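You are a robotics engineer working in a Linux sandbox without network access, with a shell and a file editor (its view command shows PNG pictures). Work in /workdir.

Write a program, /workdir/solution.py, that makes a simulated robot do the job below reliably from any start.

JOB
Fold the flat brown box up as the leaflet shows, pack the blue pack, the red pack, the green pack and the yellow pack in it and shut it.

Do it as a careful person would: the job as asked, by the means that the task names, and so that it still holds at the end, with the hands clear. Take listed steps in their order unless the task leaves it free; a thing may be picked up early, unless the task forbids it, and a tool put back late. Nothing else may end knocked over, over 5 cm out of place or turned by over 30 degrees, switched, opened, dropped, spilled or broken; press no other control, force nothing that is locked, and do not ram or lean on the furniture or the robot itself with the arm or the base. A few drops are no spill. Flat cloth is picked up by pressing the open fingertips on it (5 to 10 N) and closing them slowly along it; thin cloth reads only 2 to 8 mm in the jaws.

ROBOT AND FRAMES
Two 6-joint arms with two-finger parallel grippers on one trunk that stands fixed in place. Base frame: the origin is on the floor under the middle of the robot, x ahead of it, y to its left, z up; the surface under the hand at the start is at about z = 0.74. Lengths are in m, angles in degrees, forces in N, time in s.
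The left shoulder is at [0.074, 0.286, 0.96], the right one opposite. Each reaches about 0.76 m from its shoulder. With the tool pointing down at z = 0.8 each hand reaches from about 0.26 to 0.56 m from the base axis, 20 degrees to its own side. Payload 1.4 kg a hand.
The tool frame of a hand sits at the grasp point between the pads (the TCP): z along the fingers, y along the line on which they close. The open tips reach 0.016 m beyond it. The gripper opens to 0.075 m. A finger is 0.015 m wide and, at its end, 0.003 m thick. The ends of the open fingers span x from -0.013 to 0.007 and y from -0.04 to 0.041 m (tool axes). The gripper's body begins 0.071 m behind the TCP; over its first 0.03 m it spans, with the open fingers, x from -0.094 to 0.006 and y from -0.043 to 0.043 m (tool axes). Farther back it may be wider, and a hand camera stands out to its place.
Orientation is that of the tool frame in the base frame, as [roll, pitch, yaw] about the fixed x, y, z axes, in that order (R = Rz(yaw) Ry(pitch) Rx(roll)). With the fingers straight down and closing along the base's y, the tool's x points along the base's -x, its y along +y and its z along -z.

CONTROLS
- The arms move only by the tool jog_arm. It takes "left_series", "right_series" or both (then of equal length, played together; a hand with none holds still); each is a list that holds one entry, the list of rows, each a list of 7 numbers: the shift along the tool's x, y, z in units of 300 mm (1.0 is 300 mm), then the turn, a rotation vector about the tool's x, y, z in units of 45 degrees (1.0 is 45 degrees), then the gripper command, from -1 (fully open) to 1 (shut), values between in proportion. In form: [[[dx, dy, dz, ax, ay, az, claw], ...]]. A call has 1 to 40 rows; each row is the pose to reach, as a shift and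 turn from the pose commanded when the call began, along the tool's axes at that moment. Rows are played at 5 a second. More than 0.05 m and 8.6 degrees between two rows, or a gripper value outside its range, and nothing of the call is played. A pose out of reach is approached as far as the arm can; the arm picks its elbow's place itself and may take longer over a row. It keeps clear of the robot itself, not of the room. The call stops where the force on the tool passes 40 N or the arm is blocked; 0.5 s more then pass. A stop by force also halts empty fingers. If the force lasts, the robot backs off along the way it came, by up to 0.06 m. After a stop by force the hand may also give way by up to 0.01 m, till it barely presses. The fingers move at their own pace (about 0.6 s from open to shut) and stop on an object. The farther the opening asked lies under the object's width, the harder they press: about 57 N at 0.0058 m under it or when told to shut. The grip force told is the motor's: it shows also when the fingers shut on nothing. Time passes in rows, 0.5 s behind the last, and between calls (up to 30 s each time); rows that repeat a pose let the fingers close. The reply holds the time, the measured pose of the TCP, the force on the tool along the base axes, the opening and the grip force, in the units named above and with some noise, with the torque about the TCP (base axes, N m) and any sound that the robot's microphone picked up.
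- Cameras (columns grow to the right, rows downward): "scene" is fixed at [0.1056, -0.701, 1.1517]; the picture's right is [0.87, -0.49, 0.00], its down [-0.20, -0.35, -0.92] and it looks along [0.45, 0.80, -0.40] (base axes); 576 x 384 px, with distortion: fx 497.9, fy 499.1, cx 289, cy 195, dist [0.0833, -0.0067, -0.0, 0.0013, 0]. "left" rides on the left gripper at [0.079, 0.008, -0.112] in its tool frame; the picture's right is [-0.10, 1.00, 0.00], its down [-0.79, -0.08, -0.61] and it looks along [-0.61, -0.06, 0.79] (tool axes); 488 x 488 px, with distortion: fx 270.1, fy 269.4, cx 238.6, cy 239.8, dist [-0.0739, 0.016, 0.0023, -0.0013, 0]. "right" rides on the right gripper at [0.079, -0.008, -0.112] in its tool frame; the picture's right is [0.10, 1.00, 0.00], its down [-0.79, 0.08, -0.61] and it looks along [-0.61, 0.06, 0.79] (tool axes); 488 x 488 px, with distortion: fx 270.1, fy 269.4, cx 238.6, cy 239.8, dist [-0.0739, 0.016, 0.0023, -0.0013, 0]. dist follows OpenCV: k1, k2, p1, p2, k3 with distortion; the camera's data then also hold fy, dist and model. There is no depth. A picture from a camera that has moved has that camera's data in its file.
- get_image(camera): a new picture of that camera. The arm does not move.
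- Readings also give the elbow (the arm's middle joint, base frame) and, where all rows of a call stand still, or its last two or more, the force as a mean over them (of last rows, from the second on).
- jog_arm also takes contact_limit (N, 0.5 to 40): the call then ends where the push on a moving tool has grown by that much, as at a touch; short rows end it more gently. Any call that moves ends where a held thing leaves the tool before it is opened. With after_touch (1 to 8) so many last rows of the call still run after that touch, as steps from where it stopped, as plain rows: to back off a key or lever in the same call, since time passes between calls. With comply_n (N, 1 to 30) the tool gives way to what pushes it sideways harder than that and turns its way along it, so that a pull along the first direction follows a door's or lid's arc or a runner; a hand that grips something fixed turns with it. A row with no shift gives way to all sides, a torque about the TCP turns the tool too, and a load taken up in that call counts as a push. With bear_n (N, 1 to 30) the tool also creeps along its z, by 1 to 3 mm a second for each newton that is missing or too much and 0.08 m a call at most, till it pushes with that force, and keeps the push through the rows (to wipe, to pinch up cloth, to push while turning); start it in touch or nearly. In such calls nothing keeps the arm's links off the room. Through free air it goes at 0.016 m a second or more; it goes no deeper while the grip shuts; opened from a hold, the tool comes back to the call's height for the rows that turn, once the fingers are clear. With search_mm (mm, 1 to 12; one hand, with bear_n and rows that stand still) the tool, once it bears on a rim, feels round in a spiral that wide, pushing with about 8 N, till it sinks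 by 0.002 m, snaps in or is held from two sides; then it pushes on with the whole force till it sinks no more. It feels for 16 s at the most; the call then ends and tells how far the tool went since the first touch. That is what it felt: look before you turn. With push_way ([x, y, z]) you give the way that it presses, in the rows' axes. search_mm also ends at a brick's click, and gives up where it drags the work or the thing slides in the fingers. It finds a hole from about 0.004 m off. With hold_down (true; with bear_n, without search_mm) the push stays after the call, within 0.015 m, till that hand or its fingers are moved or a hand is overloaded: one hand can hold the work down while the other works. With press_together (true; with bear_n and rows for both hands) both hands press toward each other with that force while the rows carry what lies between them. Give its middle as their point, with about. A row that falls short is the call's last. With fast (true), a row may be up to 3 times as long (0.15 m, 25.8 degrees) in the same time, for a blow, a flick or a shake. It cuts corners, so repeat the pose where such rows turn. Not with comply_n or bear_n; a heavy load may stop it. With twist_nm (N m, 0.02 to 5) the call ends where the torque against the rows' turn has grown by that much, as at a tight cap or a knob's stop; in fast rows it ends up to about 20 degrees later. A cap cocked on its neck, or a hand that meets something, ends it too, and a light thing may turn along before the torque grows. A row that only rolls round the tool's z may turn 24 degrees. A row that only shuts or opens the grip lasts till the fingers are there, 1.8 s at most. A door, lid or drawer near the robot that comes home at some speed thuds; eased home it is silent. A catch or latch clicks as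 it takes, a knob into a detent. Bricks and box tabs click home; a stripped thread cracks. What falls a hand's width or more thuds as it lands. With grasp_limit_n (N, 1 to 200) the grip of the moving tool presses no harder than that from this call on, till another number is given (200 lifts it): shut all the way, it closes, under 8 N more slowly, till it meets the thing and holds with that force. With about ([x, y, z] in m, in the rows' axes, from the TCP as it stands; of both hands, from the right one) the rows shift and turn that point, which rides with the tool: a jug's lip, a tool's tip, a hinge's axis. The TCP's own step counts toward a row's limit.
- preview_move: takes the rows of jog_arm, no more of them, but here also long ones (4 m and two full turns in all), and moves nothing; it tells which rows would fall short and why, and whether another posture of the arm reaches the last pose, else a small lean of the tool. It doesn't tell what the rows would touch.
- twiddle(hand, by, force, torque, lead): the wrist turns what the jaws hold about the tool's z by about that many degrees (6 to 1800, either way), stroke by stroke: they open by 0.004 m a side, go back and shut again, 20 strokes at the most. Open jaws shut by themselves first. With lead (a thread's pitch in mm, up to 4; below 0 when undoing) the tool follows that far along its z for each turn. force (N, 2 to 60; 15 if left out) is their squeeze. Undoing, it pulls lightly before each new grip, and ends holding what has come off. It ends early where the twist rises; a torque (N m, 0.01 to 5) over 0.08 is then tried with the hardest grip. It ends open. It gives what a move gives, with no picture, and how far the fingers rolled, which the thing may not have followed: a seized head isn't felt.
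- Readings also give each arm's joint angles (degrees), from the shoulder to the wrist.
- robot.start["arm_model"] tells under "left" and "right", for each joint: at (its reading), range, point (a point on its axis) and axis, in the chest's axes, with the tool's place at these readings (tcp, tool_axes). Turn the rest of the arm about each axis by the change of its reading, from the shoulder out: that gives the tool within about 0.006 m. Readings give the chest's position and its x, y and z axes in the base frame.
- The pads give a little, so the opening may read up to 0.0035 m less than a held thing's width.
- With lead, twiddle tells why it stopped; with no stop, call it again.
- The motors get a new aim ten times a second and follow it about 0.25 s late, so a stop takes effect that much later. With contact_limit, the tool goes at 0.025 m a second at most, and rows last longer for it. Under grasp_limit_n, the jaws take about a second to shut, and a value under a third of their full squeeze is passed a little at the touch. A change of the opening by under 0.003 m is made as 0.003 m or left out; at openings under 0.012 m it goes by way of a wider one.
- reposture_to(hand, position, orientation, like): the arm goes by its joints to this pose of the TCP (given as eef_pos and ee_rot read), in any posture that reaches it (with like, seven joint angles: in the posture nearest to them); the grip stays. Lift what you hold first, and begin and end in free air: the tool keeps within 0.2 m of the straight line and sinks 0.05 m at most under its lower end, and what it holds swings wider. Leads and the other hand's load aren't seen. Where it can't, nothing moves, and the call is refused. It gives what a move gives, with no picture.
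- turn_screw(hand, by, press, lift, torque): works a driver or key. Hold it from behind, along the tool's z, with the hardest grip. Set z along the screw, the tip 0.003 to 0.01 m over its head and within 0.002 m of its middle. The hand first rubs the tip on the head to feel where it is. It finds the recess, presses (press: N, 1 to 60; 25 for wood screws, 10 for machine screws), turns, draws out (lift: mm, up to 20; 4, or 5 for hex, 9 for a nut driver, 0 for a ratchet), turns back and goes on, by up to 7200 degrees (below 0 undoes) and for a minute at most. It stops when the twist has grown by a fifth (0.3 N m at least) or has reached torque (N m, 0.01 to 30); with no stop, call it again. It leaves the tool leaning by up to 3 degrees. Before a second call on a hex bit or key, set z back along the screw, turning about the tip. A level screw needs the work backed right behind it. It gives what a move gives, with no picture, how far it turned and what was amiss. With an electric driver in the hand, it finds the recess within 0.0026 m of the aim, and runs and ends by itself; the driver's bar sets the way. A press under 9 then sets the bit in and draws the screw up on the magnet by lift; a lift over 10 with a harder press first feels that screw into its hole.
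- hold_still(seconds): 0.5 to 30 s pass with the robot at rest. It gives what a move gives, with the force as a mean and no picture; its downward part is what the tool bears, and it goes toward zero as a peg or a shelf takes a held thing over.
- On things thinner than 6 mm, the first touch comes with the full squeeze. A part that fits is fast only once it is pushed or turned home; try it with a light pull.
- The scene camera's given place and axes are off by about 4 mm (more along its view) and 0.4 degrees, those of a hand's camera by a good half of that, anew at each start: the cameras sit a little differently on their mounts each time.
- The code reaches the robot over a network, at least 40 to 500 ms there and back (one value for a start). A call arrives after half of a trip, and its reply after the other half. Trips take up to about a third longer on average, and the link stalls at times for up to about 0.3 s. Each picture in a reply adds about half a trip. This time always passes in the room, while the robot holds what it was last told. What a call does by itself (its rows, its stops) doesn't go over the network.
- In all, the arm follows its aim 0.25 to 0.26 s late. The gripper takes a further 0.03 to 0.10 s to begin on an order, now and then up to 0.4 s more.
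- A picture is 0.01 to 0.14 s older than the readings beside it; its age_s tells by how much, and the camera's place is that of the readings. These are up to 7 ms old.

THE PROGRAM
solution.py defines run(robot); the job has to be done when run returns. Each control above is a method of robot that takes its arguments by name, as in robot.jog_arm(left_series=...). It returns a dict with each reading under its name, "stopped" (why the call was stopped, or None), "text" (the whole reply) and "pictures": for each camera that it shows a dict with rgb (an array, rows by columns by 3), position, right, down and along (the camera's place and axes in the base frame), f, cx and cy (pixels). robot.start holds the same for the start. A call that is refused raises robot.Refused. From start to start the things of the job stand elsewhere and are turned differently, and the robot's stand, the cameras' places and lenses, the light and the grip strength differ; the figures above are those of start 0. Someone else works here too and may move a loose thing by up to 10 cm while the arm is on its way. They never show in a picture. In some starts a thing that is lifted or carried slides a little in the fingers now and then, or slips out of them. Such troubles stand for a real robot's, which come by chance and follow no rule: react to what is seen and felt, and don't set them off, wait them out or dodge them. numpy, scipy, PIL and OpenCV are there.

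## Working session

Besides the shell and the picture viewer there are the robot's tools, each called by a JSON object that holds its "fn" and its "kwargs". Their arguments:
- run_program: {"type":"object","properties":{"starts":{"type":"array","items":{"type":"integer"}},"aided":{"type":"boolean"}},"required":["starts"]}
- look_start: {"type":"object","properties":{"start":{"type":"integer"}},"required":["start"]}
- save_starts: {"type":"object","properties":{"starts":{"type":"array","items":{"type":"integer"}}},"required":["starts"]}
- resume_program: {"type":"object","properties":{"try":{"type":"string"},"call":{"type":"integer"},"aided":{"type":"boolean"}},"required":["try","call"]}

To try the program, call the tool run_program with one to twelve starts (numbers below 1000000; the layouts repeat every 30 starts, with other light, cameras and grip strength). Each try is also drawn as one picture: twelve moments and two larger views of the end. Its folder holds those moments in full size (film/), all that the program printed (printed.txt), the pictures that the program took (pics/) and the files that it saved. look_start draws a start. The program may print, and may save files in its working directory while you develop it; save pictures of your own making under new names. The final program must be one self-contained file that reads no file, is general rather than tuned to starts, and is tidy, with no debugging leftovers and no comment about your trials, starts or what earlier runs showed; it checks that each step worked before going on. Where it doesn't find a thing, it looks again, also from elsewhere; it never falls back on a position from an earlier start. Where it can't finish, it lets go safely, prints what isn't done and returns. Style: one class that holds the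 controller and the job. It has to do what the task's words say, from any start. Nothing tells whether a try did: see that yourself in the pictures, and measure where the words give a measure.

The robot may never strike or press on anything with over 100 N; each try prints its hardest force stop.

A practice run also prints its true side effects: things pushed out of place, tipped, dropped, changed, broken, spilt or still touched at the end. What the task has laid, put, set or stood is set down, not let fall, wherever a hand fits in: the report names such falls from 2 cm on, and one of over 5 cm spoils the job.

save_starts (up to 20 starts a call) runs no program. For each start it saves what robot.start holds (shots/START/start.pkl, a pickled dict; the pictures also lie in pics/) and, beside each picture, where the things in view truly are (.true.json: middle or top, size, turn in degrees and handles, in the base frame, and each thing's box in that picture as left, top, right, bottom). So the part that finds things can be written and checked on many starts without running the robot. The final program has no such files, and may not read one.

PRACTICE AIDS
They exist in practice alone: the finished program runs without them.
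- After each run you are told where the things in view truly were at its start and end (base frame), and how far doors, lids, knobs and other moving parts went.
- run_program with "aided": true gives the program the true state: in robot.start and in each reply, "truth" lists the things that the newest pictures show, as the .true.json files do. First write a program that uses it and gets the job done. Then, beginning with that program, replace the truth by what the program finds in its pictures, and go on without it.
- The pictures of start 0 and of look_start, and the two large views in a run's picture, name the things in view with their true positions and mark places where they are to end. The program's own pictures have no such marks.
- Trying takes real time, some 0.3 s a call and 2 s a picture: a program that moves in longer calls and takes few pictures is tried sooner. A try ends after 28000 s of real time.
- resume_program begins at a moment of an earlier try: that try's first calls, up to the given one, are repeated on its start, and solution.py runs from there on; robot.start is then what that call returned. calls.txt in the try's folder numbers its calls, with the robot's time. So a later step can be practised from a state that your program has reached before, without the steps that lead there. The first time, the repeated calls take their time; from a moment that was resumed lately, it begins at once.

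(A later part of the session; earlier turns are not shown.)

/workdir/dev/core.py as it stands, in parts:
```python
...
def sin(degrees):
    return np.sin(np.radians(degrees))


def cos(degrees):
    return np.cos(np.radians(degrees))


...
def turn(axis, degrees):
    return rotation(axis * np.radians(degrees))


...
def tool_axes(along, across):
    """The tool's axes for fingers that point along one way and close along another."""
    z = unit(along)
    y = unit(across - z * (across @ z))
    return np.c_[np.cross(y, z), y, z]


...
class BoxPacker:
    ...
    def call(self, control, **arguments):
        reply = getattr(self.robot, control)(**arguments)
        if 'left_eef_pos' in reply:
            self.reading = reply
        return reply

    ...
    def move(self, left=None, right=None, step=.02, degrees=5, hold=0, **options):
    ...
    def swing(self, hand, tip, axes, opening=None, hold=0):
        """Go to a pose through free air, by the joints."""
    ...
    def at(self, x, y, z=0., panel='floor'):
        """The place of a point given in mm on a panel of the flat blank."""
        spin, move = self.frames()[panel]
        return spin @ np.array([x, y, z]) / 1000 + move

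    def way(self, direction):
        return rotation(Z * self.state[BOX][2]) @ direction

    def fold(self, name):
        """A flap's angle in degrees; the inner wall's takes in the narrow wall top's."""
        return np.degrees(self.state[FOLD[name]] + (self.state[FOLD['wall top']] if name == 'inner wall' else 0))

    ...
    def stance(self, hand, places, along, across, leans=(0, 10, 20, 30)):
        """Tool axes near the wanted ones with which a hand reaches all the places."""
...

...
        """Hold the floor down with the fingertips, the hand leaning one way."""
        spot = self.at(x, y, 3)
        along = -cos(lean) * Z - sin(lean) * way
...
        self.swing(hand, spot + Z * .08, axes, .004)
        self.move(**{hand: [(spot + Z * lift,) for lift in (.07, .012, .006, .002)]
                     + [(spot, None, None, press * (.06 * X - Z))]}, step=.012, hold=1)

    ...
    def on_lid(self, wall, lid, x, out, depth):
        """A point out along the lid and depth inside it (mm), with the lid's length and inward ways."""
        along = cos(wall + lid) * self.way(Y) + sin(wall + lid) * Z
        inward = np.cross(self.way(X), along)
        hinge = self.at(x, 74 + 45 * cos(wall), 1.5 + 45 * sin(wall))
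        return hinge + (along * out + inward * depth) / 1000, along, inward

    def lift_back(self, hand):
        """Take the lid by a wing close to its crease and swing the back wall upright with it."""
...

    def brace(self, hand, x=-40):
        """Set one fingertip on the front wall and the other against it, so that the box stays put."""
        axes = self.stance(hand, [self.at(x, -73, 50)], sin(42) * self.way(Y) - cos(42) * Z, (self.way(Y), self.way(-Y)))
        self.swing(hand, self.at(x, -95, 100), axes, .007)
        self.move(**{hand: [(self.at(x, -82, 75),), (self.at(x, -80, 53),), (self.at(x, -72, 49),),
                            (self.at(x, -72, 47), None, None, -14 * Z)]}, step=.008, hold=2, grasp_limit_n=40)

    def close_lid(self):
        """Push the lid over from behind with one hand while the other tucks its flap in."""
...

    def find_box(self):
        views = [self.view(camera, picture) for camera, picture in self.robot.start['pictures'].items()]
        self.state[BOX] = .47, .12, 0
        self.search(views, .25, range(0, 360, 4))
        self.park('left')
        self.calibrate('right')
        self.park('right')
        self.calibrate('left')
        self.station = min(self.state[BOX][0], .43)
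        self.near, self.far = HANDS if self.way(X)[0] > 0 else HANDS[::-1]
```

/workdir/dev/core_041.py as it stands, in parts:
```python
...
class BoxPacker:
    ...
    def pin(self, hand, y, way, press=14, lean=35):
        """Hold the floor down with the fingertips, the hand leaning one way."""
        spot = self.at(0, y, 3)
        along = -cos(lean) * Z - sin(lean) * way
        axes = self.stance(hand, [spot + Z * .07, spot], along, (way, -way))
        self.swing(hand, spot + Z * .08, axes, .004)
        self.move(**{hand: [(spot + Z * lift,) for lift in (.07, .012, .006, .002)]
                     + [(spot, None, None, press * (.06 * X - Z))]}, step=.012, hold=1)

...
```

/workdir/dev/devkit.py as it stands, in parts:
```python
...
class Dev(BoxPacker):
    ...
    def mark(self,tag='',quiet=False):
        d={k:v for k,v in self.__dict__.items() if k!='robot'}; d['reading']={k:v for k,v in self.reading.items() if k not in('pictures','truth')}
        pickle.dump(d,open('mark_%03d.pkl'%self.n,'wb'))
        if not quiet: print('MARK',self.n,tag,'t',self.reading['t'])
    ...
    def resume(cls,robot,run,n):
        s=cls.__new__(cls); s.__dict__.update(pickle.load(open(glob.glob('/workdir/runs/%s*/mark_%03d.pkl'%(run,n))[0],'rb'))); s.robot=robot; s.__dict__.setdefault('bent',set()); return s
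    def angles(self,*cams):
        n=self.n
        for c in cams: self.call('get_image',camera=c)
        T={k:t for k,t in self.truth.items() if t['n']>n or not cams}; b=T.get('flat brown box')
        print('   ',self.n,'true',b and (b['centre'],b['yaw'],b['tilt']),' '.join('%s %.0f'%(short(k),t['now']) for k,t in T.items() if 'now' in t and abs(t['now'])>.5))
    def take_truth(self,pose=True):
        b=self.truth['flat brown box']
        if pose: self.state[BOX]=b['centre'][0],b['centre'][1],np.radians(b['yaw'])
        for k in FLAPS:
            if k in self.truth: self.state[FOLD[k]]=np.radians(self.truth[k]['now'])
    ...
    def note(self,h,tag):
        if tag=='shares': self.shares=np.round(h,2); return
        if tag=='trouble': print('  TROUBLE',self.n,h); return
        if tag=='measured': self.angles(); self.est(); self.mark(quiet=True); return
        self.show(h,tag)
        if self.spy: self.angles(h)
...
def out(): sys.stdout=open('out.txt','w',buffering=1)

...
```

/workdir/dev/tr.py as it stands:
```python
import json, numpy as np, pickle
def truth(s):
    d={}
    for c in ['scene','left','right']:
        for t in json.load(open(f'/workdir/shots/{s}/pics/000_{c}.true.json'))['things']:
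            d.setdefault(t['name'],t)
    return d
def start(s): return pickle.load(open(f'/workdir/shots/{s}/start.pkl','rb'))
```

```bash
cd /workdir && ./o | cut -c1-130
```

```text
#### /workdir/runs/059_start14
top 296 l tip [  0.5 256.3  12.8] err [ 0.5  8.3 -6.4] rot [ 2.5 -1.1  0.6] F [-1.  5. 28.] w 41.0 N 9.0
    297 true ([0.411, 0.186, 0.742], -1.0, 0) LF 54 LLW 100 LBE 74 RLW 99 IW 93 LS 89 RS 89 RBE 79
    300 true ([0.411, 0.183, 0.741], -1.0, 0) LF 31 LLW 100 LBE 74 RLW 99 IW 93 WT 86 LFE 90 FW 89 LS 89 RFE 90 RS 89 RBE 79
    est [0.95 0.94] [0.4103 0.184 ] -0.9 FW 90 WT 90 IW 180 LF 32 LS 89 LFE 90 LBE 80 LLW 102 RS 89 RFE 90 RBE 76 RLW 99
top 302 l tip [  0.1 234.9   7.3] err [  0.1  -7.4 -11.9] rot [-2.5 -0.8  0. ] F [-0.  3. 29.] w 31.2 N 0.1
    303 true ([0.411, 0.186, 0.741], -1.0, 0) LF 120 LLW 100 LBE 74 RLW 99 IW 93 LS 89 RS 89 RBE 79
    306 true ([0.411, 0.186, 0.742], -1.0, 0) LF 61 LLW 100 LBE 74 RLW 99 IW 93 WT 86 LFE 90 FW 89 LS 89 RFE 90 RS 89 RBE 79
    est [0.95 0.95] [0.4109 0.1868] -0.9 FW 90 WT 90 IW 180 LF 63 LS 89 LFE 90 LBE 80 LLW 103 RS 89 RFE 90 RBE 77 RLW 99
MARK 306 flap t 572.2
swept 309 l tip [-54.1  55.6   0.6] err [ 2.4  4.1 -5.2] rot [ 1.2 -0.5  0.2] F [ 5.  1. 16.] w 57.8 N 0.0
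    310 true ([0.41, 0.188, 0.741], 0.0, 0) LLW 100 LBE 155 IW 93 WT 86 LFE 90 FW 89 LS 89 RBE 79
    313 true ([0.409, 0.188, 0.741], 0.0, 0) LF 61 LLW 100 LBE 89 RLW 99 IW 93 WT 86 LFE 90 FW 89 LS 89 RFE 90 RS 89 RBE 79
    est [0.74 0.93] [0.4075 0.1867] 0.4 FW 90 WT 90 IW 180 LF 62 LS 89 LFE 90 LBE 87 LLW 102 RS 89 RFE 90 RBE 77 RLW 99
swept 316 l tip [39.6 70.6  0.1] err [-15.4   7.1  -6.1] rot [ 0.2  2.6 -2.6] F [-8.  2. 21.] w 72.4 N 0.2
    317 true ([0.412, 0.188, 0.741], -2.0, 0) LBE 89 RLW 98 IW 93 WT 86 FW 89 LS 89 RS 89 RBE 139
    320 true ([0.414, 0.186, 0.741], -2.0, 0) LF 61 LLW 100 LBE 89 RLW 98 IW 93 WT 86 LFE 90 FW 89 LS 89 RFE 90 RS 89 RBE 81
    est [0.72 0.94] [0.4131 0.1864] -2.0 FW 90 WT 90 IW 180 LF 61 LS 89 LFE 90 LBE 89 LLW 101 RS 89 RFE 90 RBE 80 RLW 99
swept 323 l tip [38.5 70.8 -0.7] err [-16.4   7.2  -6.9] rot [ 0.7  3.3 -1.3] F [-6.  2. 22.] w 71.8 N 0.1
    324 true ([0.416, 0.186, 0.741], -4.0, 0) LBE 89 RLW 98 IW 93 WT 86 FW 89 LS 89 RS 89 RBE 142
    327 true ([0.418, 0.185, 0.742], -4.0, 0) LF 61 LLW 100 LBE 89 RLW 98 IW 93 WT 86 LFE 90 FW 89 LS 89 RFE 90 RS 89 RBE 84
    est [0.73 0.94] [0.4167 0.1844] -3.8 FW 90 WT 90 IW 180 LF 60 LS 89 LFE 90 LBE 90 LLW 101 RS 89 RFE 90 RBE 84 RLW 99
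swept 330 l tip [36.9 71.9 -0.9] err [-18.1   8.4  -7.1] rot [ 0.8  3.5 -1.8] F [-7.  2. 21.] w 71.6 N 0.0
    331 true ([0.419, 0.184, 0.741], -5.0, 0) LBE 89 RLW 98 IW 93 WT 86 FW 89 LS 89 RS 89 RBE 154
    334 true ([0.421, 0.183, 0.742], -5.0, 0) LF 61 LLW 100 LBE 89 RLW 98 IW 93 WT 86 LFE 90 FW 89 LS 89 RFE 90 RS 89 RBE 90
    est [0.76 0.93] [0.4203 0.1822] -4.7 FW 90 WT 90 IW 180 LF 59 LS 89 LFE 90 LBE 91 LLW 101 RS 89 RFE 90 RBE 91 RLW 99
MARK 334 ears t 645.5
  call 340 stopped in row 23 (right hand): the arm was blocked (forearm on the other arm); the commanded pose is now the measured 
    self.move(**{hand: [waypoint(wall, 3.5) for wall in (*range(10, 90, 10), 92)]}, step=.008, hold=15)
    ~~~~~~~~~^^^^^^^^^^^^^^^^^^^^^^^^^^^^^^^^^^^^^^^^^^^^^^^^^^^^^^^^^^^^^^^^^^^^^^^^^^^^^^^^^^^^^^^^^^
  File "/workdir/dev/core.py", line 273, in move
    return self.play({hand: self.plan(hand, way, counts) for hand, way in ways.items()}, hold, **options)
           ~~~~~~~~~^^^^^^^^^^^^^^^^^^^^^^^^^^^^^^^^^^^^^^^^^^^^^^^^^^^^^^^^^^^^^^^^^^^^^^^^^^^^^^^^^^^^^
  File "/workdir/dev/core.py", line 295, in play
    raise Trouble('a move was cut short: %s' % (reply['stopped'] or 'out of reach'))
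core.Trouble: a move was cut short: stopped in row 23 (right hand): the arm was blocked (forearm on the other arm); the commanded 
```

```bash
cd /workdir && python - <<'EOF'
s=open('dev/core.py').read()
s=s.replace('''    def pin(self, hand, x, y, way, press=14, lean=35):''','''    def pin(self, hand, x, y, way, press=14, lean=35, across=None):''')
s=s.replace('''        axes = self.stance(hand, [spot + Z * .07, spot], along, (way, -way))
''','''        across = way if across is None else across
        axes = self.stance(hand, [spot + Z * .07, spot], along, (across, -across))
''')
open('dev/core.py','w').write(s)
EOF
cat > solution.py <<'EOF'
import sys; sys.path.insert(0,'/workdir/dev')
from devkit import *
def run(robot):
    out(); b=Dev.resume(robot,'059_start14',334)
    b.swing('left',b.at(86,167,90),tool_axes(-Z,X))
    b.pin('right',-30,10,b.way(-Y),18,42,b.way(X)); b.note('right','pinned')
    b.lift_back('left')
    b.move(right=[(None,None,None,np.zeros(3)),(b.at(-30,-30,70),),(b.at(-30,-80,110),)])
    b.angles('scene','left'); b.take_truth(); b.mark('raised')
    b.close_lid()
    b.angles('scene','left'); b.call('hold_still',seconds=20); b.angles('scene','left'); b.mark('shut')
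EOF
```

```text
(no output)
```

{"fn": "resume_program", "kwargs": {"try": "059_start14", "call": 334, "aided": true}}

```text
start 14: the program ran to its end; ended at 735 s after 39 calls; force stops 0; side effects: kit box flap is still touched; picture: runs/060_start14/film.png
truly, at the start (base frame, m): flat brown box middle [0.405, 0.094, 0.741], turned -2.0 degrees; blue pack middle [0.277, -0.298, 0.755], turned -61.0 degrees; flat brown box inside top [0.405, 0.095, 0.743], turned -2.0 degrees; red pack middle [0.456, -0.223, 0.754], turned 81.0 degrees; green pack middle [0.317, -0.181, 0.75], turned 179.0 degrees; yellow pack middle [0.385, -0.183, 0.749], turned 22.0 degrees; flat brown box left side middle [0.285, 0.097, 0.741], turned to 0.0 degrees (shut 90.0, open 0.0); flat brown box left front ear middle [0.282, -0.002, 0.741], turned to -0.0 degrees (shut 90.0, open 0.0); flat brown box left back ear middle [0.289, 0.194, 0.741], turned to 0.0 degrees (shut 90.0, open 0.0); flat brown box front wall middle [0.402, -0.003, 0.741], turned to -0.0 degrees (shut 90.0, open 0.0); flat brown box wall top middle [0.401, -0.029, 0.741], turned to -0.0 degrees (shut 90.0, open 0.0); flat brown box inner wall middle [0.4, -0.054, 0.741], turned to 0.0 degrees (shut 90.0, open 0.0); flat brown box back wall middle [0.408, 0.19, 0.741], turned to -0.0 degrees (shut 90.0, open 0.0); flat brown box left lid wing middle [0.302, 0.288, 0.741], turned to 0.0 degrees (shut 90.0, open 0.0); flat brown box right side middle [0.524, 0.09, 0.741], turned to 0.0 degrees (shut 90.0, open 0.0); flat brown box right front ear middle [0.52, -0.009, 0.741], turned to -0.0 degrees (shut 90.0, open 0.0)
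truly, at the end (base frame, m): flat brown box middle [0.429, 0.126, 0.742], turned -16.0 degrees; blue pack middle [0.277, -0.298, 0.755], turned -61.0 degrees; flat brown box inside top [0.43, 0.128, 0.743], turned -16.0 degrees; red pack middle [0.456, -0.223, 0.754], turned 81.0 degrees; green pack middle [0.317, -0.181, 0.75], turned 179.0 degrees; yellow pack middle [0.385, -0.183, 0.749], turned 22.0 degrees; flat brown box lid flap middle [0.412, 0.069, 0.841], turned to 56.1 degrees (shut 90.0, open 0.0); flat brown box lid middle [0.434, 0.143, 0.818], turned to 68.9 degrees (shut 90.0, open 0.0); flat brown box wall top middle [0.409, 0.058, 0.787], turned to 85.9 degrees (shut 90.0, open 0.0); flat brown box inner wall middle [0.41, 0.062, 0.765], turned to 93.2 degrees (shut 90.0, open 0.0); flat brown box front wall middle [0.408, 0.055, 0.764], turned to 89.4 degrees (shut 90.0, open 0.0); flat brown box left lid wing middle [0.346, 0.158, 0.805], turned to 100.2 degrees (shut 90.0, open 0.0); flat brown box right lid wing middle [0.519, 0.107, 0.804], turned to 91.8 degrees (shut 90.0, open 0.0); flat brown box back wall middle [0.451, 0.2, 0.764], turned to 83.6 degrees (shut 90.0, open 0.0); flat brown box left side middle [0.336, 0.154, 0.764], turned to 89.0 degrees (shut 90.0, open 0.0); flat brown box right back ear middle [0.518, 0.174, 0.764], turned to 89.3 degrees (shut 90.0, open 0.0)
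truly, parts that move: flat brown box left side turns from 90 (shut) to 0 (open) degrees: 0 at the start, 0 to 89.1 on the way, 89 at the end; flat brown box left front ear turns from 90 (shut) to 0 (open) degrees: -0 at the start, -0 to 89.6 on the way, 89.6 at the end; flat brown box left back ear turns from 90 (shut) to 0 (open) degrees: 0 at the start, 0 to 155.1 on the way, 89 at the end; flat brown box front wall turns from 90 (shut) to 0 (open) degrees: -0 at the start, -0 to 90.6 on the way, 89.4 at the end; flat brown box wall top turns from 90 (shut) to 0 (open) degrees: -0 at the start, -0 to 86.1 on the way, 85.9 at the end; flat brown box inner wall turns from 90 (shut) to 0 (open) degrees: 0 at the start, 0 to 93.2 on the way, 93.2 at the end; flat brown box back wall turns from 90 (shut) to 0 (open) degrees: -0 at the start, -0.1 to 90.7 on the way, 83.6 at the end; flat brown box left lid wing turns from 90 (shut) to 0 (open) degrees: 0 at the start, 0 to 100.3 on the way, 100.2 at the end
```

```bash
cd /workdir && ./o | cut -c1-130
```

```text
#### /workdir/runs/060_start14
pinned 337 r tip [-31.4   1.7   1.4] err [-1.4 -8.3 -1.6] rot [-1.2  1.1  0.1] F [-4. -5. 24.] w 4.0 N 0.0
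    338 true ([0.421, 0.183, 0.741], -5.0, 0) LBE 89 RLW 98 IW 93 WT 86 FW 89 LS 89 RS 89 RBE 90
upright 343 l tip [92.3 53.4 87.1] err [ 6.3 -2.4 -6.9] rot [-1.4 -0.8 -0.5] F [-0.  5. -3.] w 2.7 N 12.3
    344 true ([0.422, 0.183, 0.741], -5.0, 0) LF 61 LID -2 LBE 90 BW 90 RLW 91 WT 86 FW 89 LS 89 RS 89 RBE 90
    349 true ([0.421, 0.183, 0.741], -5.0, 0) LF 61 LBE 89 BW 41 RLW 92 IW 93 WT 86 FW 89 LS 89 RFE 90 RS 89 RBE 90
MARK 349 raised t 680.4
braced 351 r tip [-40.  -78.   39.6] err [-0.  -6.  -7.4] rot [-1.9  0.3 -0.6] F [-2. -4. 15.] w 6.8 N 3.8
    352 true ([0.421, 0.183, 0.741], -5.0, 0) LF 61 LBE 89 RLW 92 IW 93 WT 86 FW 91 LS 89 RFE 91 RS 89
over 355 l tip [20.4 23.1 70.3] err [-4.6 11.8 -7.4] rot [2.1 0.9 0.3] F [1. 4. 1.] w 3.8 N 0.0
    356 true ([0.429, 0.172, 0.741], -12.0, 0) LF 61 LLW 100 LID 59 LBE 90 BW 91 RLW 92 IW 93 WT 86 FW 91 RBE 90
before 357 r tip [ -39.7 -100.    80.9] err [0. 0. 0.] rot [0. 0. 0.] F [-1.  0. -0.] w 2.1 N 0.1
    358 true ([0.429, 0.163, 0.741], -14.0, 0) LF 61 LLW 100 LID 58 LBE 90 BW 90 RLW 92 IW 93 WT 86 FW 89 RBE 90
folded 359 r tip [-37.2 -51.9  79.5] err [2.8 2.1 4.5] rot [ 0.6 -0.2 -0.8] F [-2. -5. -0.] w 1.7 N 0.0
    360 true ([0.427, 0.16, 0.741], -16.0, 0) LF 119 LLW 100 LID 51 BW 90 RLW 92 IW 93 WT 86 LFE 90 FW 89 RBE 90
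entered 361 r tip [-39.2 -53.2  62.6] err [0.8 5.9 4.6] rot [ 0.9 -1.  -0.1] F [ 1. -3. -2.] w 1.7 N 0.0
    362 true ([0.427, 0.16, 0.741], -16.0, 0) LF 124 LLW 100 LID 60 BW 90 RLW 92 IW 93 WT 86 LFE 90 FW 89 LS 89
deeper 363 r tip [-41.2 -64.7  51.6] err [-1.2 -0.7 -4.4] rot [-0.3 -0.2 -0. ] F [ 1. -2. -4.] w 1.7 N 0.1
    364 true ([0.427, 0.16, 0.741], -16.0, 0) LF 111 LLW 100 LID 64 LBE 90 BW 90 RLW 92 IW 93 WT 86 FW 89 LS 89 RBE 90
pressed 366 l tip [18.5 -0.6 48.6] err [-6.5 25.5  2.6] rot [4.1 1.2 1.3] F [-1.  6. 21.] w 4.0 N 0.0
    367 true ([0.427, 0.158, 0.741], -15.0, 0) LF 29 LLW 100 LID 86 LBE 91 BW 91 RLW 92 IW 93 WT 86 FW 89 RS 89 RBE 91
    370 true ([0.429, 0.126, 0.742], -16.0, 0) LF 56 LLW 100 LID 70 LBE 89 BW 84 RLW 92 IW 93 WT 86 FW 89 LS 89 RBE 89
    373 true ([0.429, 0.126, 0.742], -16.0, 0) LF 56 LLW 100 LID 69 LBE 89 BW 84 RLW 92 IW 93 WT 86 FW 89 LS 89 RBE 89
MARK 373 shut t 735.1
```

```bash
cd /workdir && python - <<'EOF'
s=open('dev/core.py').read()
old=s[s.index("    def brace(self"):s.index("    def find_box(self):")]
new='''    def facing(self, hand, lean):
        """Tool axes for a hand that leans away from the front wall and closes across it."""
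        return self.stance(hand, [self.at(0, -56, 57)], sin(lean) * self.way(Y) - cos(lean) * Z,
                           (self.way(Y), self.way(-Y)))

    def brace(self, hand):
        """Set one fingertip on the front wall and the other against it, so that the box stays put."""
        self.swing(hand, self.at(0, -95, 100), self.facing(hand, 42), .007)
        self.move(**{hand: [(self.at(0, -82, 75),), (self.at(0, -80, 53),), (self.at(0, -72, 49),),
                            (self.at(0, -72, 47), None, None, -14 * Z)]}, step=.008, hold=2, grasp_limit_n=40)

    def close_lid(self):
        """Push the lid over from behind with one hand while the other steers its flap inside."""
        def push(wall, lid, tilt, force=0., drag=0., out=55, off=0):
            point, along, inward = self.on_lid(wall, lid, 0, out, -3 - off)
            across = cos(tilt) * self.way(Y) - sin(tilt) * Z
            axes = turn(across, -.4 * tilt) @ tool_axes(np.cross(across, self.way(X)), across)
            return point, axes, .003, force * inward + drag * along

        def tuck(y, z, force=0.):
            return self.at(0, y, z), self.facing('right', 28), .003, force * self.way(Y)

        wall, lid = self.fold('back wall'), self.fold('lid')
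        self.brace('right')
        self.note('right', 'braced')
        self.swing('left', *push(wall, lid, 35, out=185, off=25)[:3])
        self.move(left=[push(wall, lid, 45, out=150, off=20), push(wall, lid, 45, out=85, off=12)])
        self.move(left=[push(max(wall, 55), lid, 45, 1, out=62), push(max(wall, 75), lid + 3, 38, 2)]
                  + [push(90, angle, 22, 3, 1) for angle in np.linspace(lid + 10, max(lid + 10, 64), 4)], step=.008, hold=1)
        self.note('left', 'over')
        self.move(right=[(self.at(0, -76, 51), None, None, np.zeros(3)), tuck(-100, 58)], step=.01)
        self.note('right', 'before')
        self.move(left=[push(90, 65, 22, 3, 0), push(90, 66, 22, 6, 3)], right=[tuck(-74, 58), tuck(-56, 58, 5)], step=.005, hold=1)
        self.note('right', 'folded')
        self.move(left=push(90, 80, 22, 14, 4), step=.003, hold=2)
        self.note('right', 'entered')
        self.move(left=[push(90, 84, 22, 14, 2), push(90, 91, 22, 15, 2)], right=[tuck(-76, 62), tuck(-110, 100)], step=.006, hold=3)
        self.note('left', 'pressed')
        self.move(left=[push(90, 90, 22), push(90, 90, 22, off=80)], step=.01)

'''
s=s.replace(old,new)
open('dev/core.py','w').write(s)
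EOF
cat > solution.py <<'EOF'
import sys; sys.path.insert(0,'/workdir/dev')
from devkit import *
def run(robot):
    out(); b=Dev.resume(robot,'060_start14',349)
    b.close_lid()
    b.angles('scene','left'); b.call('hold_still',seconds=20); b.angles('scene','left'); b.mark('shut')
EOF
```

```text
(no output)
```

{"fn": "resume_program", "kwargs": {"try": "060_start14", "call": 349, "aided": true}}

```text
start 14: the program ran to its end; ended at 733 s after 21 calls; force stops 0; side effects: none; picture: runs/061_start14/film.png
truly, at the start (base frame, m): flat brown box middle [0.405, 0.094, 0.741], turned -2.0 degrees; blue pack middle [0.277, -0.298, 0.755], turned -61.0 degrees; flat brown box inside top [0.405, 0.095, 0.743], turned -2.0 degrees; red pack middle [0.456, -0.223, 0.754], turned 81.0 degrees; green pack middle [0.317, -0.181, 0.75], turned 179.0 degrees; yellow pack middle [0.385, -0.183, 0.749], turned 22.0 degrees; flat brown box left side middle [0.285, 0.097, 0.741], turned to 0.0 degrees (shut 90.0, open 0.0); flat brown box left front ear middle [0.282, -0.002, 0.741], turned to -0.0 degrees (shut 90.0, open 0.0); flat brown box left back ear middle [0.289, 0.194, 0.741], turned to 0.0 degrees (shut 90.0, open 0.0); flat brown box front wall middle [0.402, -0.003, 0.741], turned to -0.0 degrees (shut 90.0, open 0.0); flat brown box wall top middle [0.401, -0.029, 0.741], turned to -0.0 degrees (shut 90.0, open 0.0); flat brown box inner wall middle [0.4, -0.054, 0.741], turned to 0.0 degrees (shut 90.0, open 0.0); flat brown box back wall middle [0.408, 0.19, 0.741], turned to -0.0 degrees (shut 90.0, open 0.0); flat brown box left lid wing middle [0.302, 0.288, 0.741], turned to 0.0 degrees (shut 90.0, open 0.0); flat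 brown box right side middle [0.524, 0.09, 0.741], turned to 0.0 degrees (shut 90.0, open 0.0); flat brown box right front ear middle [0.52, -0.009, 0.741], turned to -0.0 degrees (shut 90.0, open 0.0)
truly, at the end (base frame, m): flat brown box middle [0.418, 0.162, 0.741], turned -10.0 degrees; blue pack middle [0.277, -0.298, 0.755], turned -61.0 degrees; flat brown box inside top [0.418, 0.163, 0.743], turned -10.0 degrees; red pack middle [0.456, -0.223, 0.754], turned 81.0 degrees; green pack middle [0.317, -0.181, 0.75], turned 179.0 degrees; yellow pack middle [0.385, -0.183, 0.749], turned 22.0 degrees; flat brown box wall top middle [0.406, 0.092, 0.787], turned to 85.6 degrees (shut 90.0, open 0.0); flat brown box front wall middle [0.405, 0.089, 0.764], turned to 89.4 degrees (shut 90.0, open 0.0); flat brown box inner wall middle [0.406, 0.096, 0.765], turned to 93.6 degrees (shut 90.0, open 0.0); flat brown box lid flap middle [0.407, 0.1, 0.762], turned to 84.1 degrees (shut 90.0, open 0.0); flat brown box lid middle [0.419, 0.169, 0.783], turned to 95.3 degrees (shut 90.0, open 0.0); flat brown box left front ear middle [0.339, 0.104, 0.764], turned to 89.6 degrees (shut 90.0, open 0.0); flat brown box back wall middle [0.431, 0.236, 0.764], turned to 87.4 degrees (shut 90.0, open 0.0); flat brown box left back ear middle [0.361, 0.244, 0.764], turned to 89.4 degrees (shut 90.0, open 0.0); flat brown box left lid wing middle [0.331, 0.182, 0.766], turned to 99.9 degrees (shut 90.0, open 0.0); flat brown box right side middle [0.513, 0.145, 0.764], turned to 89.7 degrees (shut 90.0, open 0.0)
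truly, parts that move: flat brown box left side turns from 90 (shut) to 0 (open) degrees: 0 at the start, 0 to 89.7 on the way, 89.7 at the end; flat brown box left front ear turns from 90 (shut) to 0 (open) degrees: -0 at the start, -0 to 90.9 on the way, 89.6 at the end; flat brown box left back ear turns from 90 (shut) to 0 (open) degrees: 0 at the start, 0 to 90.1 on the way, 89.4 at the end; flat brown box front wall turns from 90 (shut) to 0 (open) degrees: -0 at the start, -0 to 90.6 on the way, 89.4 at the end; flat brown box wall top turns from 90 (shut) to 0 (open) degrees: -0 at the start, -0 to 86 on the way, 85.6 at the end; flat brown box inner wall turns from 90 (shut) to 0 (open) degrees: 0 at the start, 0 to 93.6 on the way, 93.6 at the end; flat brown box back wall turns from 90 (shut) to 0 (open) degrees: -0 at the start, -0 to 90.6 on the way, 87.4 at the end; flat brown box left lid wing turns from 90 (shut) to 0 (open) degrees: 0 at the start, 0 to 100.3 on the way, 99.9 at the end
```

```bash
cd /workdir && ./o | cut -c1-130
```

```text
#### /workdir/runs/061_start14
braced 351 r tip [ -1.1 -78.4  39.3] err [-1.1 -6.4 -7.7] rot [-2.   0.6 -0.5] F [-2. -4. 15.] w 6.7 N 3.4
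    352 true ([0.421, 0.183, 0.741], -5.0, 0) LF 61 LBE 89 RLW 92 IW 93 WT 86 FW 91 LS 89 RFE 91 RS 89
over 355 l tip [-5.7 21.1 73. ] err [-5.7 -4.8 -0.3] rot [-1.   1.2 -0.3] F [-1.  1.  3.] w 4.0 N 0.0
    356 true ([0.426, 0.177, 0.741], -8.0, 0) LF 61 LLW 100 LID 60 LBE 90 BW 91 IW 93 WT 86 LFE 91 FW 91 LS 89
before 357 r tip [   0.1 -102.6   54.1] err [0. 0. 0.] rot [0. 0. 0.] F [-1. -2.  0.] w 2.3 N 0.1
    358 true ([0.427, 0.177, 0.741], -8.0, 0) LF 61 LLW 100 LID 62 LBE 90 BW 91 IW 93 WT 86 LFE 90 FW 89 LS 89
folded 359 r tip [  2.1 -59.8  47.9] err [  2.1  -3.8 -10.1] rot [-0.9  0.5 -1.2] F [-1. -6. -3.] w 1.7 N 0.1
    360 true ([0.427, 0.177, 0.741], -8.0, 0) LF 100 LLW 100 LID 62 LBE 90 BW 91 RLW 92 IW 93 WT 86 LFE 90 FW 89 LS 89
entered 361 r tip [  2.2 -61.3  41.8] err [  2.2  -5.3 -16.2] rot [-1.6  0.8 -1.6] F [-2. -6. -4.] w 1.3 N 0.0
    362 true ([0.427, 0.177, 0.741], -8.0, 0) LF 100 LLW 100 LID 65 LBE 90 BW 91 IW 93 WT 86 LFE 90 FW 89 LS 89 RBE 90
pressed 363 l tip [-13.3   7.   44.4] err [-13.3 -12.   -4.1] rot [-2.6  3.2  0.4] F [ 1.  1. 16.] w 3.4 N 0.0
    364 true ([0.417, 0.159, 0.741], -10.0, 0) LF 85 LLW 100 LID 95 LBE 89 BW 88 RLW 92 IW 94 WT 86 FW 89 LS 90 RBE 90
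    367 true ([0.418, 0.162, 0.741], -10.0, 0) LF 84 LLW 100 LID 95 LBE 89 BW 87 IW 94 WT 86 LFE 90 FW 89 LS 90 RS 90
    370 true ([0.418, 0.162, 0.741], -10.0, 0) LF 84 LLW 100 LID 95 LBE 89 BW 87 IW 94 WT 86 LFE 90 FW 89 RS 90
MARK 370 shut t 733.0
```

```bash
cd /workdir && python - <<'EOF'
s=open('dev/core.py').read()
old=s[s.index("        def tuck(y, z"):s.index("    def find_box(self):")]
new='''        def tuck(y, z, force=0.):
            return self.at(0, y, z), self.facing('right', 25), .003, force * (self.way(Y) + .6 * Z)

        wall, lid = self.fold('back wall'), self.fold('lid')
        self.brace('right')
        self.note('right', 'braced')
        self.swing('left', *push(wall, lid, 35, out=185, off=25)[:3])
        self.move(left=[push(wall, lid, 45, out=150, off=20), push(wall, lid, 45, out=90, off=12)])
        self.move(left=[push(max(wall, 55), lid, 45, 1, out=72), push(max(wall, 75), lid + 3, 38, 2)]
                  + [push(90, angle, 22, 3, 1) for angle in np.linspace(lid + 10, max(lid + 10, 66), 4)], step=.008, hold=1)
        self.note('left', 'over')
        self.move(right=[(self.at(0, -76, 51), None, None, np.zeros(3)), (self.at(0, -100, 55),), tuck(-102, 68)], step=.01)
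        self.note('right', 'before')
        self.move(left=[push(90, 66, 22, 3, 0), push(90, 68, 22, 7, 3)], right=[tuck(-76, 68), tuck(-57, 62, 5)], step=.005, hold=1)
        self.note('right', 'folded')
        self.move(left=push(90, 82, 22, 21, 3), right=tuck(-57, 54, 6), step=.003, hold=3)
        self.note('right', 'entered')
        self.move(left=[push(90, 86, 22, 16, 2), push(90, 91, 22, 12, 1)], right=[tuck(-69, 74, 2), tuck(-110, 110)], step=.006, hold=3)
        self.note('left', 'pressed')
        self.move(left=[push(90, 90, 22), push(90, 90, 22, off=80)], step=.01)

'''
s=s.replace(old,new).replace("force=0., drag=0., out=55, off=0","force=0., drag=0., out=65, off=0")
open('dev/core.py','w').write(s)
EOF
```

```text
(no output)
```

{"fn": "resume_program", "kwargs": {"try": "060_start14", "call": 349, "aided": true}}

```text
start 14: the program crashed; ended at 709 s after 14 calls; force stops 1, the hardest at 40 N; side effects: kit box lid is still touched; picture: runs/062_start14/film.png
truly, at the start (base frame, m): flat brown box middle [0.405, 0.094, 0.741], turned -2.0 degrees; blue pack middle [0.277, -0.298, 0.755], turned -61.0 degrees; flat brown box inside top [0.405, 0.095, 0.743], turned -2.0 degrees; red pack middle [0.456, -0.223, 0.754], turned 81.0 degrees; green pack middle [0.317, -0.181, 0.75], turned 179.0 degrees; yellow pack middle [0.385, -0.183, 0.749], turned 22.0 degrees; flat brown box left side middle [0.285, 0.097, 0.741], turned to 0.0 degrees (shut 90.0, open 0.0); flat brown box left front ear middle [0.282, -0.002, 0.741], turned to -0.0 degrees (shut 90.0, open 0.0); flat brown box left back ear middle [0.289, 0.194, 0.741], turned to 0.0 degrees (shut 90.0, open 0.0); flat brown box front wall middle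 [0.402, -0.003, 0.741], turned to -0.0 degrees (shut 90.0, open 0.0); flat brown box wall top middle [0.401, -0.029, 0.741], turned to -0.0 degrees (shut 90.0, open 0.0); flat brown box inner wall middle [0.4, -0.054, 0.741], turned to 0.0 degrees (shut 90.0, open 0.0); flat brown box back wall middle [0.408, 0.19, 0.741], turned to -0.0 degrees (shut 90.0, open 0.0); flat brown box left lid wing middle [0.302, 0.288, 0.741], turned to 0.0 degrees (shut 90.0, open 0.0); flat brown box right side middle [0.524, 0.09, 0.741], turned to 0.0 degrees (shut 90.0, open 0.0); flat brown box right front ear middle [0.52, -0.009, 0.741], turned to -0.0 degrees (shut 90.0, open 0.0)
truly, at the end (base frame, m): flat brown box middle [0.424, 0.172, 0.741], turned -8.0 degrees; blue pack middle [0.277, -0.298, 0.755], turned -61.0 degrees; flat brown box inside top [0.424, 0.174, 0.743], turned -8.0 degrees; red pack middle [0.456, -0.223, 0.754], turned 81.0 degrees; green pack middle [0.317, -0.181, 0.75], turned 179.0 degrees; yellow pack middle [0.385, -0.183, 0.749], turned 22.0 degrees; flat brown box lid middle [0.425, 0.178, 0.783], turned to 93.3 degrees (shut 90.0, open 0.0); flat brown box wall top middle [0.413, 0.102, 0.787], turned to 85.8 degrees (shut 90.0, open 0.0); flat brown box back wall middle [0.435, 0.246, 0.764], turned to 89.5 degrees (shut 90.0, open 0.0); flat brown box inner wall middle [0.414, 0.106, 0.765], turned to 93.5 degrees (shut 90.0, open 0.0); flat brown box front wall middle [0.413, 0.099, 0.764], turned to 89.4 degrees (shut 90.0, open 0.0); flat brown box lid flap middle [0.415, 0.11, 0.762], turned to 86.6 degrees (shut 90.0, open 0.0); flat brown box left lid wing middle [0.336, 0.189, 0.766], turned to 100.0 degrees (shut 90.0, open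 0.0); flat brown box left back ear middle [0.364, 0.253, 0.764], turned to 89.5 degrees (shut 90.0, open 0.0); flat brown box left side middle [0.328, 0.187, 0.764], turned to 89.7 degrees (shut 90.0, open 0.0); flat brown box left front ear middle [0.346, 0.112, 0.764], turned to 89.6 degrees (shut 90.0, open 0.0)
truly, parts that move: flat brown box left side turns from 90 (shut) to 0 (open) degrees: 0 at the start, 0 to 89.7 on the way, 89.7 at the end; flat brown box left front ear turns from 90 (shut) to 0 (open) degrees: -0 at the start, -0 to 90.9 on the way, 89.6 at the end; flat brown box left back ear turns from 90 (shut) to 0 (open) degrees: 0 at the start, 0 to 90.1 on the way, 89.5 at the end; flat brown box front wall turns from 90 (shut) to 0 (open) degrees: -0 at the start, -0 to 90.6 on the way, 89.4 at the end; flat brown box wall top turns from 90 (shut) to 0 (open) degrees: -0 at the start, -0 to 85.9 on the way, 85.8 at the end; flat brown box inner wall turns from 90 (shut) to 0 (open) degrees: 0 at the start, 0 to 93.5 on the way, 93.5 at the end; flat brown box back wall turns from 90 (shut) to 0 (open) degrees: -0 at the start, -0 to 90.6 on the way, 89.5 at the end; flat brown box left lid wing turns from 90 (shut) to 0 (open) degrees: 0 at the start, 0 to 100.2 on the way, 100 at the end
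Traceback (most recent call last):
  File "solution.py", line 5, in run
    b.close_lid()
    ~~~~~~~~~~~^^
  File "/workdir/dev/core.py", line 963, in close_lid
    self.move(left=[push(90, 86, 22, 16, 2), push(90, 91, 22, 12, 1)], right=[tuck(-69, 74, 2), tuck(-110, 110)], step=.006, hold=3)
    ~~~~~~~~~^^^^^^^^^^^^^^^^^^^^^^^^^^^^^^^^^^^^^^^^^^^^^^^^^^^^^^^^^^^^^^^^^^^^^^^^^^^^^^^^^^^^^^^^^^^^^^^^^^^^^^^^^^^^^^^^^^^^^^^
  File "/workdir/dev/core.py", line 273, in move
    return self.play({hand: self.plan(hand, way, counts) for hand, way in ways.items()}, hold, **options)
           ~~~~~~~~~^^^^^^^^^^^^^^^^^^^^^^^^^^^^^^^^^^^^^^^^^^^^^^^^^^^^^^^^^^^^^^^^^^^^^^^^^^^^^^^^^^^^^
  File "/workdir/dev/core.py", line 295, in play
    raise Trouble('a move was cut short: %s' % (reply['stopped'] or 'out of reach'))
core.Trouble: a move was cut short: stopped in row 9 (left hand): the force on the tool passed its limit at 40 N (the readings are from after the stop); the commanded pose is now the measured one
```

```bash
cd /workdir && ./o | cut -c1-130
```

```text
#### /workdir/runs/062_start14
braced 351 r tip [ -0.7 -78.4  39.5] err [-0.7 -6.4 -7.5] rot [-1.9  0.4 -0.5] F [-2. -3. 15.] w 6.8 N 4.1
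    352 true ([0.421, 0.183, 0.741], -5.0, 0) LF 61 LBE 89 RLW 92 IW 93 WT 86 FW 90 LS 89 RFE 91 RS 89
over 355 l tip [-8.5 10.8 73.7] err [-8.5 -5.1 -2. ] rot [-1.   1.7 -0.3] F [-0.  1.  4.] w 4.2 N 0.3
    356 true ([0.427, 0.177, 0.741], -9.0, 0) LF 61 LLW 100 LID 64 LBE 90 BW 91 IW 93 WT 86 LFE 91 FW 91 LS 89
before 357 r tip [  -0.3 -101.3   70.5] err [0. 0. 0.] rot [0. 0. 0.] F [-2. -2.  0.] w 3.8 N 0.0
    358 true ([0.427, 0.176, 0.741], -9.0, 0) LF 58 LLW 100 LID 65 LBE 90 BW 90 RLW 92 IW 93 WT 86 LFE 90 FW 89 LS 89
folded 359 r tip [  2.2 -55.8  60.4] err [ 2.2  1.2 -1.6] rot [-0.4 -0.5 -0.7] F [-3. -7. -3.] w 3.0 N 0.0
    360 true ([0.427, 0.177, 0.741], -8.0, 0) LF 121 LLW 100 LID 66 LBE 90 BW 91 RLW 92 IW 93 WT 86 LFE 90 FW 89 LS 89
entered 361 r tip [  0.3 -61.1  46.3] err [ 0.3 -4.1 -7.7] rot [-1.8  0.3 -1.5] F [ 1. -5. -4.] w 2.5 N 0.1
    362 true ([0.429, 0.178, 0.741], -8.0, 0) LF 112 LLW 100 LID 82 LBE 89 BW 88 IW 93 WT 86 LFE 90 FW 89 LS 89 RBE 90
  call 363 stopped in row 9 (left hand): the force on the tool passed its limit at 40 N (the readings are from after the stop); th
    self.move(left=[push(90, 86, 22, 16, 2), push(90, 91, 22, 12, 1)], right=[tuck(-69, 74, 2), tuck(-110, 110)], step=.006, hold=
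    ~~~~~~~~~^^^^^^^^^^^^^^^^^^^^^^^^^^^^^^^^^^^^^^^^^^^^^^^^^^^^^^^^^^^^^^^^^^^^^^^^^^^^^^^^^^^^^^^^^^^^^^^^^^^^^^^^^^^^^^^^^^^^^
  File "/workdir/dev/core.py", line 273, in move
    return self.play({hand: self.plan(hand, way, counts) for hand, way in ways.items()}, hold, **options)
           ~~~~~~~~~^^^^^^^^^^^^^^^^^^^^^^^^^^^^^^^^^^^^^^^^^^^^^^^^^^^^^^^^^^^^^^^^^^^^^^^^^^^^^^^^^^^^^
  File "/workdir/dev/core.py", line 295, in play
    raise Trouble('a move was cut short: %s' % (reply['stopped'] or 'out of reach'))
core.Trouble: a move was cut short: stopped in row 9 (left hand): the force on the tool passed its limit at 40 N (the readings are
```

```bash
cd /workdir && python - <<'EOF'
s=open('dev/core.py').read()
s=s.replace("(self.at(0, -100, 55),), tuck(-102, 68)]","(self.at(0, -108, 55),), tuck(-110, 68)]")
s=s.replace("self.move(left=[push(90, 86, 22, 16, 2), push(90, 91, 22, 12, 1)], right=[tuck(-69, 74, 2), tuck(-110, 110)], step=.006, hold=3)",
"""self.move(left=[push(90, 82, 22, 12, 2), push(90, 84, 22, 9, 1), push(90, 91, 22, 11)],
                  right=[tuck(-59, 55, 3), tuck(-72, 72), tuck(-110, 110)], step=.006, hold=3)""")
open('dev/core.py','w').write(s)
EOF
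cat > dev/t2.py <<'EOF'
from devkit import *
from tr import truth
import json
for s in range(30):
    T={}
    for c in ('scene','left','right'):
        for t in json.load(open('/workdir/shots/%d/pics/000_%s.true.json'%(s,c)))['things']: T[t['name']]=t
    b=T['flat brown box']; o='%2d box %.2f %.2f %4.0f |'%(s,*b['centre'][:2],b['yaw'])
    for k in ('blue','red','green','yellow'):
        t=T.get(k+' pack')
        if not t: o+=' ---- |'; continue
        d=np.array(t['centre'][:2])-[.06,-.3]; rel=(t['yaw']-np.degrees(np.arctan2(d[1],d[0]))+90)%180-90
        o+=' %.2f %5.2f r%.2f %3.0f |'%(*t['centre'][:2],np.linalg.norm(d),rel)
    print(o,[k for k in T if 'box' not in k and 'pack' not in k], {tuple(T[k]['size']) for k in T if 'pack' in k}-{(.096,.031,.031),(.096,.028,.028),(.042,.032,.02),(.042,.032,.018)})
EOF
cd dev && python t2.py
```

```text
 0 box 0.48 0.07   33 | 0.36 -0.26 r0.30 -75 | 0.49 -0.22 r0.44  21 | 0.66 -0.15 r0.62  40 | 0.74 -0.15 r0.70 -57 | [] set()
 1 box 0.41 0.14  153 | 0.30 -0.24 r0.25  66 | 0.54 -0.20 r0.49 -56 | 0.42 -0.20 r0.38 -83 | 0.58  0.00 r0.60  35 | [] set()
 2 box 0.48 0.09  -10 | 0.39 -0.18 r0.35  55 | 0.36 -0.34 r0.30 -76 | 0.60 -0.23 r0.54  73 | 0.59 -0.31 r0.53  75 | [] set()
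 3 box 0.46 0.15   -2 | 0.45 -0.10 r0.44 -39 | 0.66 -0.18 r0.62  48 | 0.38 -0.20 r0.34  87 | 0.55 -0.13 r0.52  59 | [] set()
 4 box 0.49 0.01    0 | 0.51 -0.31 r0.45  88 | 0.62 -0.31 r0.56 -26 | 0.67 -0.18 r0.62  18 | 0.38 -0.21 r0.33  47 | [] set()
 5 box 0.48 0.14   23 | 0.40 -0.16 r0.37  47 | 0.48 -0.24 r0.42  63 | 0.58 -0.10 r0.56  42 | 0.57 -0.16 r0.53  55 | [] set()
 6 box 0.38 0.17  -12 | 0.27 -0.10 r0.29  22 | 0.39 -0.21 r0.34 -73 | 0.49 -0.05 r0.49  19 | 0.51 -0.16 r0.48 -52 | [] set()
 7 box 0.50 0.14   12 | 0.46 -0.26 r0.40  73 | 0.35 -0.06 r0.38  46 | 0.48 -0.12 r0.46  -1 | 0.36 -0.22 r0.31 -79 | [] set()
 8 box 0.43 0.18   -7 | 0.69 -0.06 r0.68  52 | 0.50 -0.07 r0.50  33 | 0.53 -0.18 r0.48 -85 | 0.35 -0.22 r0.30  54 | [] set()
 9 box 0.47 0.09    9 | 0.59 -0.18 r0.54 -70 | 0.44 -0.23 r0.39  79 | 0.59 -0.29 r0.54 -21 | 0.75 -0.25 r0.69  44 | [] set()
10 box 0.41 0.23  -18 | 0.49 -0.09 r0.48  60 | 0.60  0.09 r0.67  71 | 0.38 -0.13 r0.36  37 | 0.59 -0.15 r0.55  61 | [] set()
11 box 0.49 0.16  -13 | 0.50 -0.14 r0.47 -15 | 0.36 -0.15 r0.34  43 | 0.62 -0.15 r0.58  71 | 0.57 -0.06 r0.57 -37 | [] set()
12 box 0.43 0.06   -6 | 0.31 -0.26 r0.25 -58 | 0.57 -0.11 r0.55  48 | 0.43 -0.22 r0.37  25 | 0.59 -0.31 r0.54 -18 | [] set()
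13 box 0.48 0.09  -19 | 0.37 -0.18 r0.33  52 | 0.49 -0.18 r0.45  36 | 0.64 -0.15 r0.60 -28 | 0.69 -0.08 r0.67 -63 | [] set()
14 box 0.41 0.09   -2 | 0.28 -0.30 r0.22 -62 | 0.46 -0.22 r0.40  70 | 0.32 -0.18 r0.28 -26 | 0.39 -0.18 r0.35   2 | [] set()
15 box 0.42 0.19   30 | 0.53 -0.25 r0.47 -57 | 0.48 -0.13 r0.46 -18 | 0.48 -0.06 r0.48  18 | 0.33 -0.03 r0.39  37 | [] set()
16 box 0.44 0.14   46 | 0.53 -0.10 r0.51  28 | 0.36 -0.17 r0.33 -78 | 0.48 -0.23 r0.43  21 | 0.64 -0.25 r0.58 -31 | [] set()
17 box 0.44 0.08   10 | 0.67 -0.13 r0.63  60 | 0.44 -0.14 r0.41  -3 | 0.53 -0.23 r0.48 -31 | 0.30 -0.16 r0.28  32 | [] set()
18 box 0.53 0.17   43 | 0.48 -0.21 r0.42  89 | 0.64 -0.15 r0.60  20 | 0.42 -0.02 r0.45  36 | 0.53 -0.32 r0.47 -15 | [] set()
19 box 0.39 0.08   19 | 0.36 -0.34 r0.31  31 | 0.34 -0.23 r0.29  84 | 0.55 -0.21 r0.49 -45 | 0.51 -0.09 r0.49 -25 | [] set()
20 box 0.47 0.17  -16 | 0.66 -0.07 r0.64  87 | 0.44 -0.05 r0.46 -53 | 0.51 -0.13 r0.48  -2 | 0.46 -0.20 r0.41  53 | [] set()
21 box 0.53 0.22   21 | 0.30 -0.05 r0.35  26 | 0.38 -0.14 r0.36 -17 | 0.50 -0.01 r0.52  -8 | 0.36  0.04 r0.45  29 | [] set()
22 box 0.45 0.22  -10 | 0.42 -0.02 r0.45  28 | 0.45 -0.12 r0.42 -31 | 0.55 -0.02 r0.57  13 | 0.62 -0.14 r0.58 -38 | [] set()
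23 box 0.50 0.15 -172 | 0.51 -0.23 r0.46   9 | 0.44 -0.33 r0.38  74 | 0.68 -0.32 r0.62 -88 | 0.62 -0.19 r0.57  27 | [] set()
24 box 0.48 -0.01    3 | 0.46 -0.29 r0.40 -10 | 0.33 -0.28 r0.27  27 | 0.48 -0.23 r0.43 -11 | 0.57 -0.37 r0.52  23 | [] set()
25 box 0.47 0.16  -21 | 0.36 -0.06 r0.39  26 | 0.36 -0.22 r0.31  81 | 0.45 -0.24 r0.39  66 | 0.59 -0.14 r0.55 -55 | [] set()
26 box 0.54 0.18   30 | 0.75 -0.10 r0.72  68 | 0.41 -0.07 r0.42  64 | 0.60 -0.14 r0.56 -39 | 0.66 -0.03 r0.66  51 | [] set()
27 box 0.51 0.25  -11 | 0.43  0.04 r0.50 -47 | 0.49 -0.21 r0.44 -26 | 0.58 -0.01 r0.59  72 | 0.67 -0.05 r0.66 -60 | [] set()
28 box 0.43 0.21    3 | 0.32 -0.19 r0.28  82 | 0.44 -0.18 r0.40  11 | 0.30 -0.04 r0.36  22 | 0.60 -0.06 r0.60   1 | [] set()
29 box 0.45 0.06  -30 | 0.55 -0.32 r0.49 -18 | 0.49 -0.21 r0.44  16 | 0.62 -0.08 r0.60  38 | 0.61 -0.22 r0.56  72 | [] set()
```

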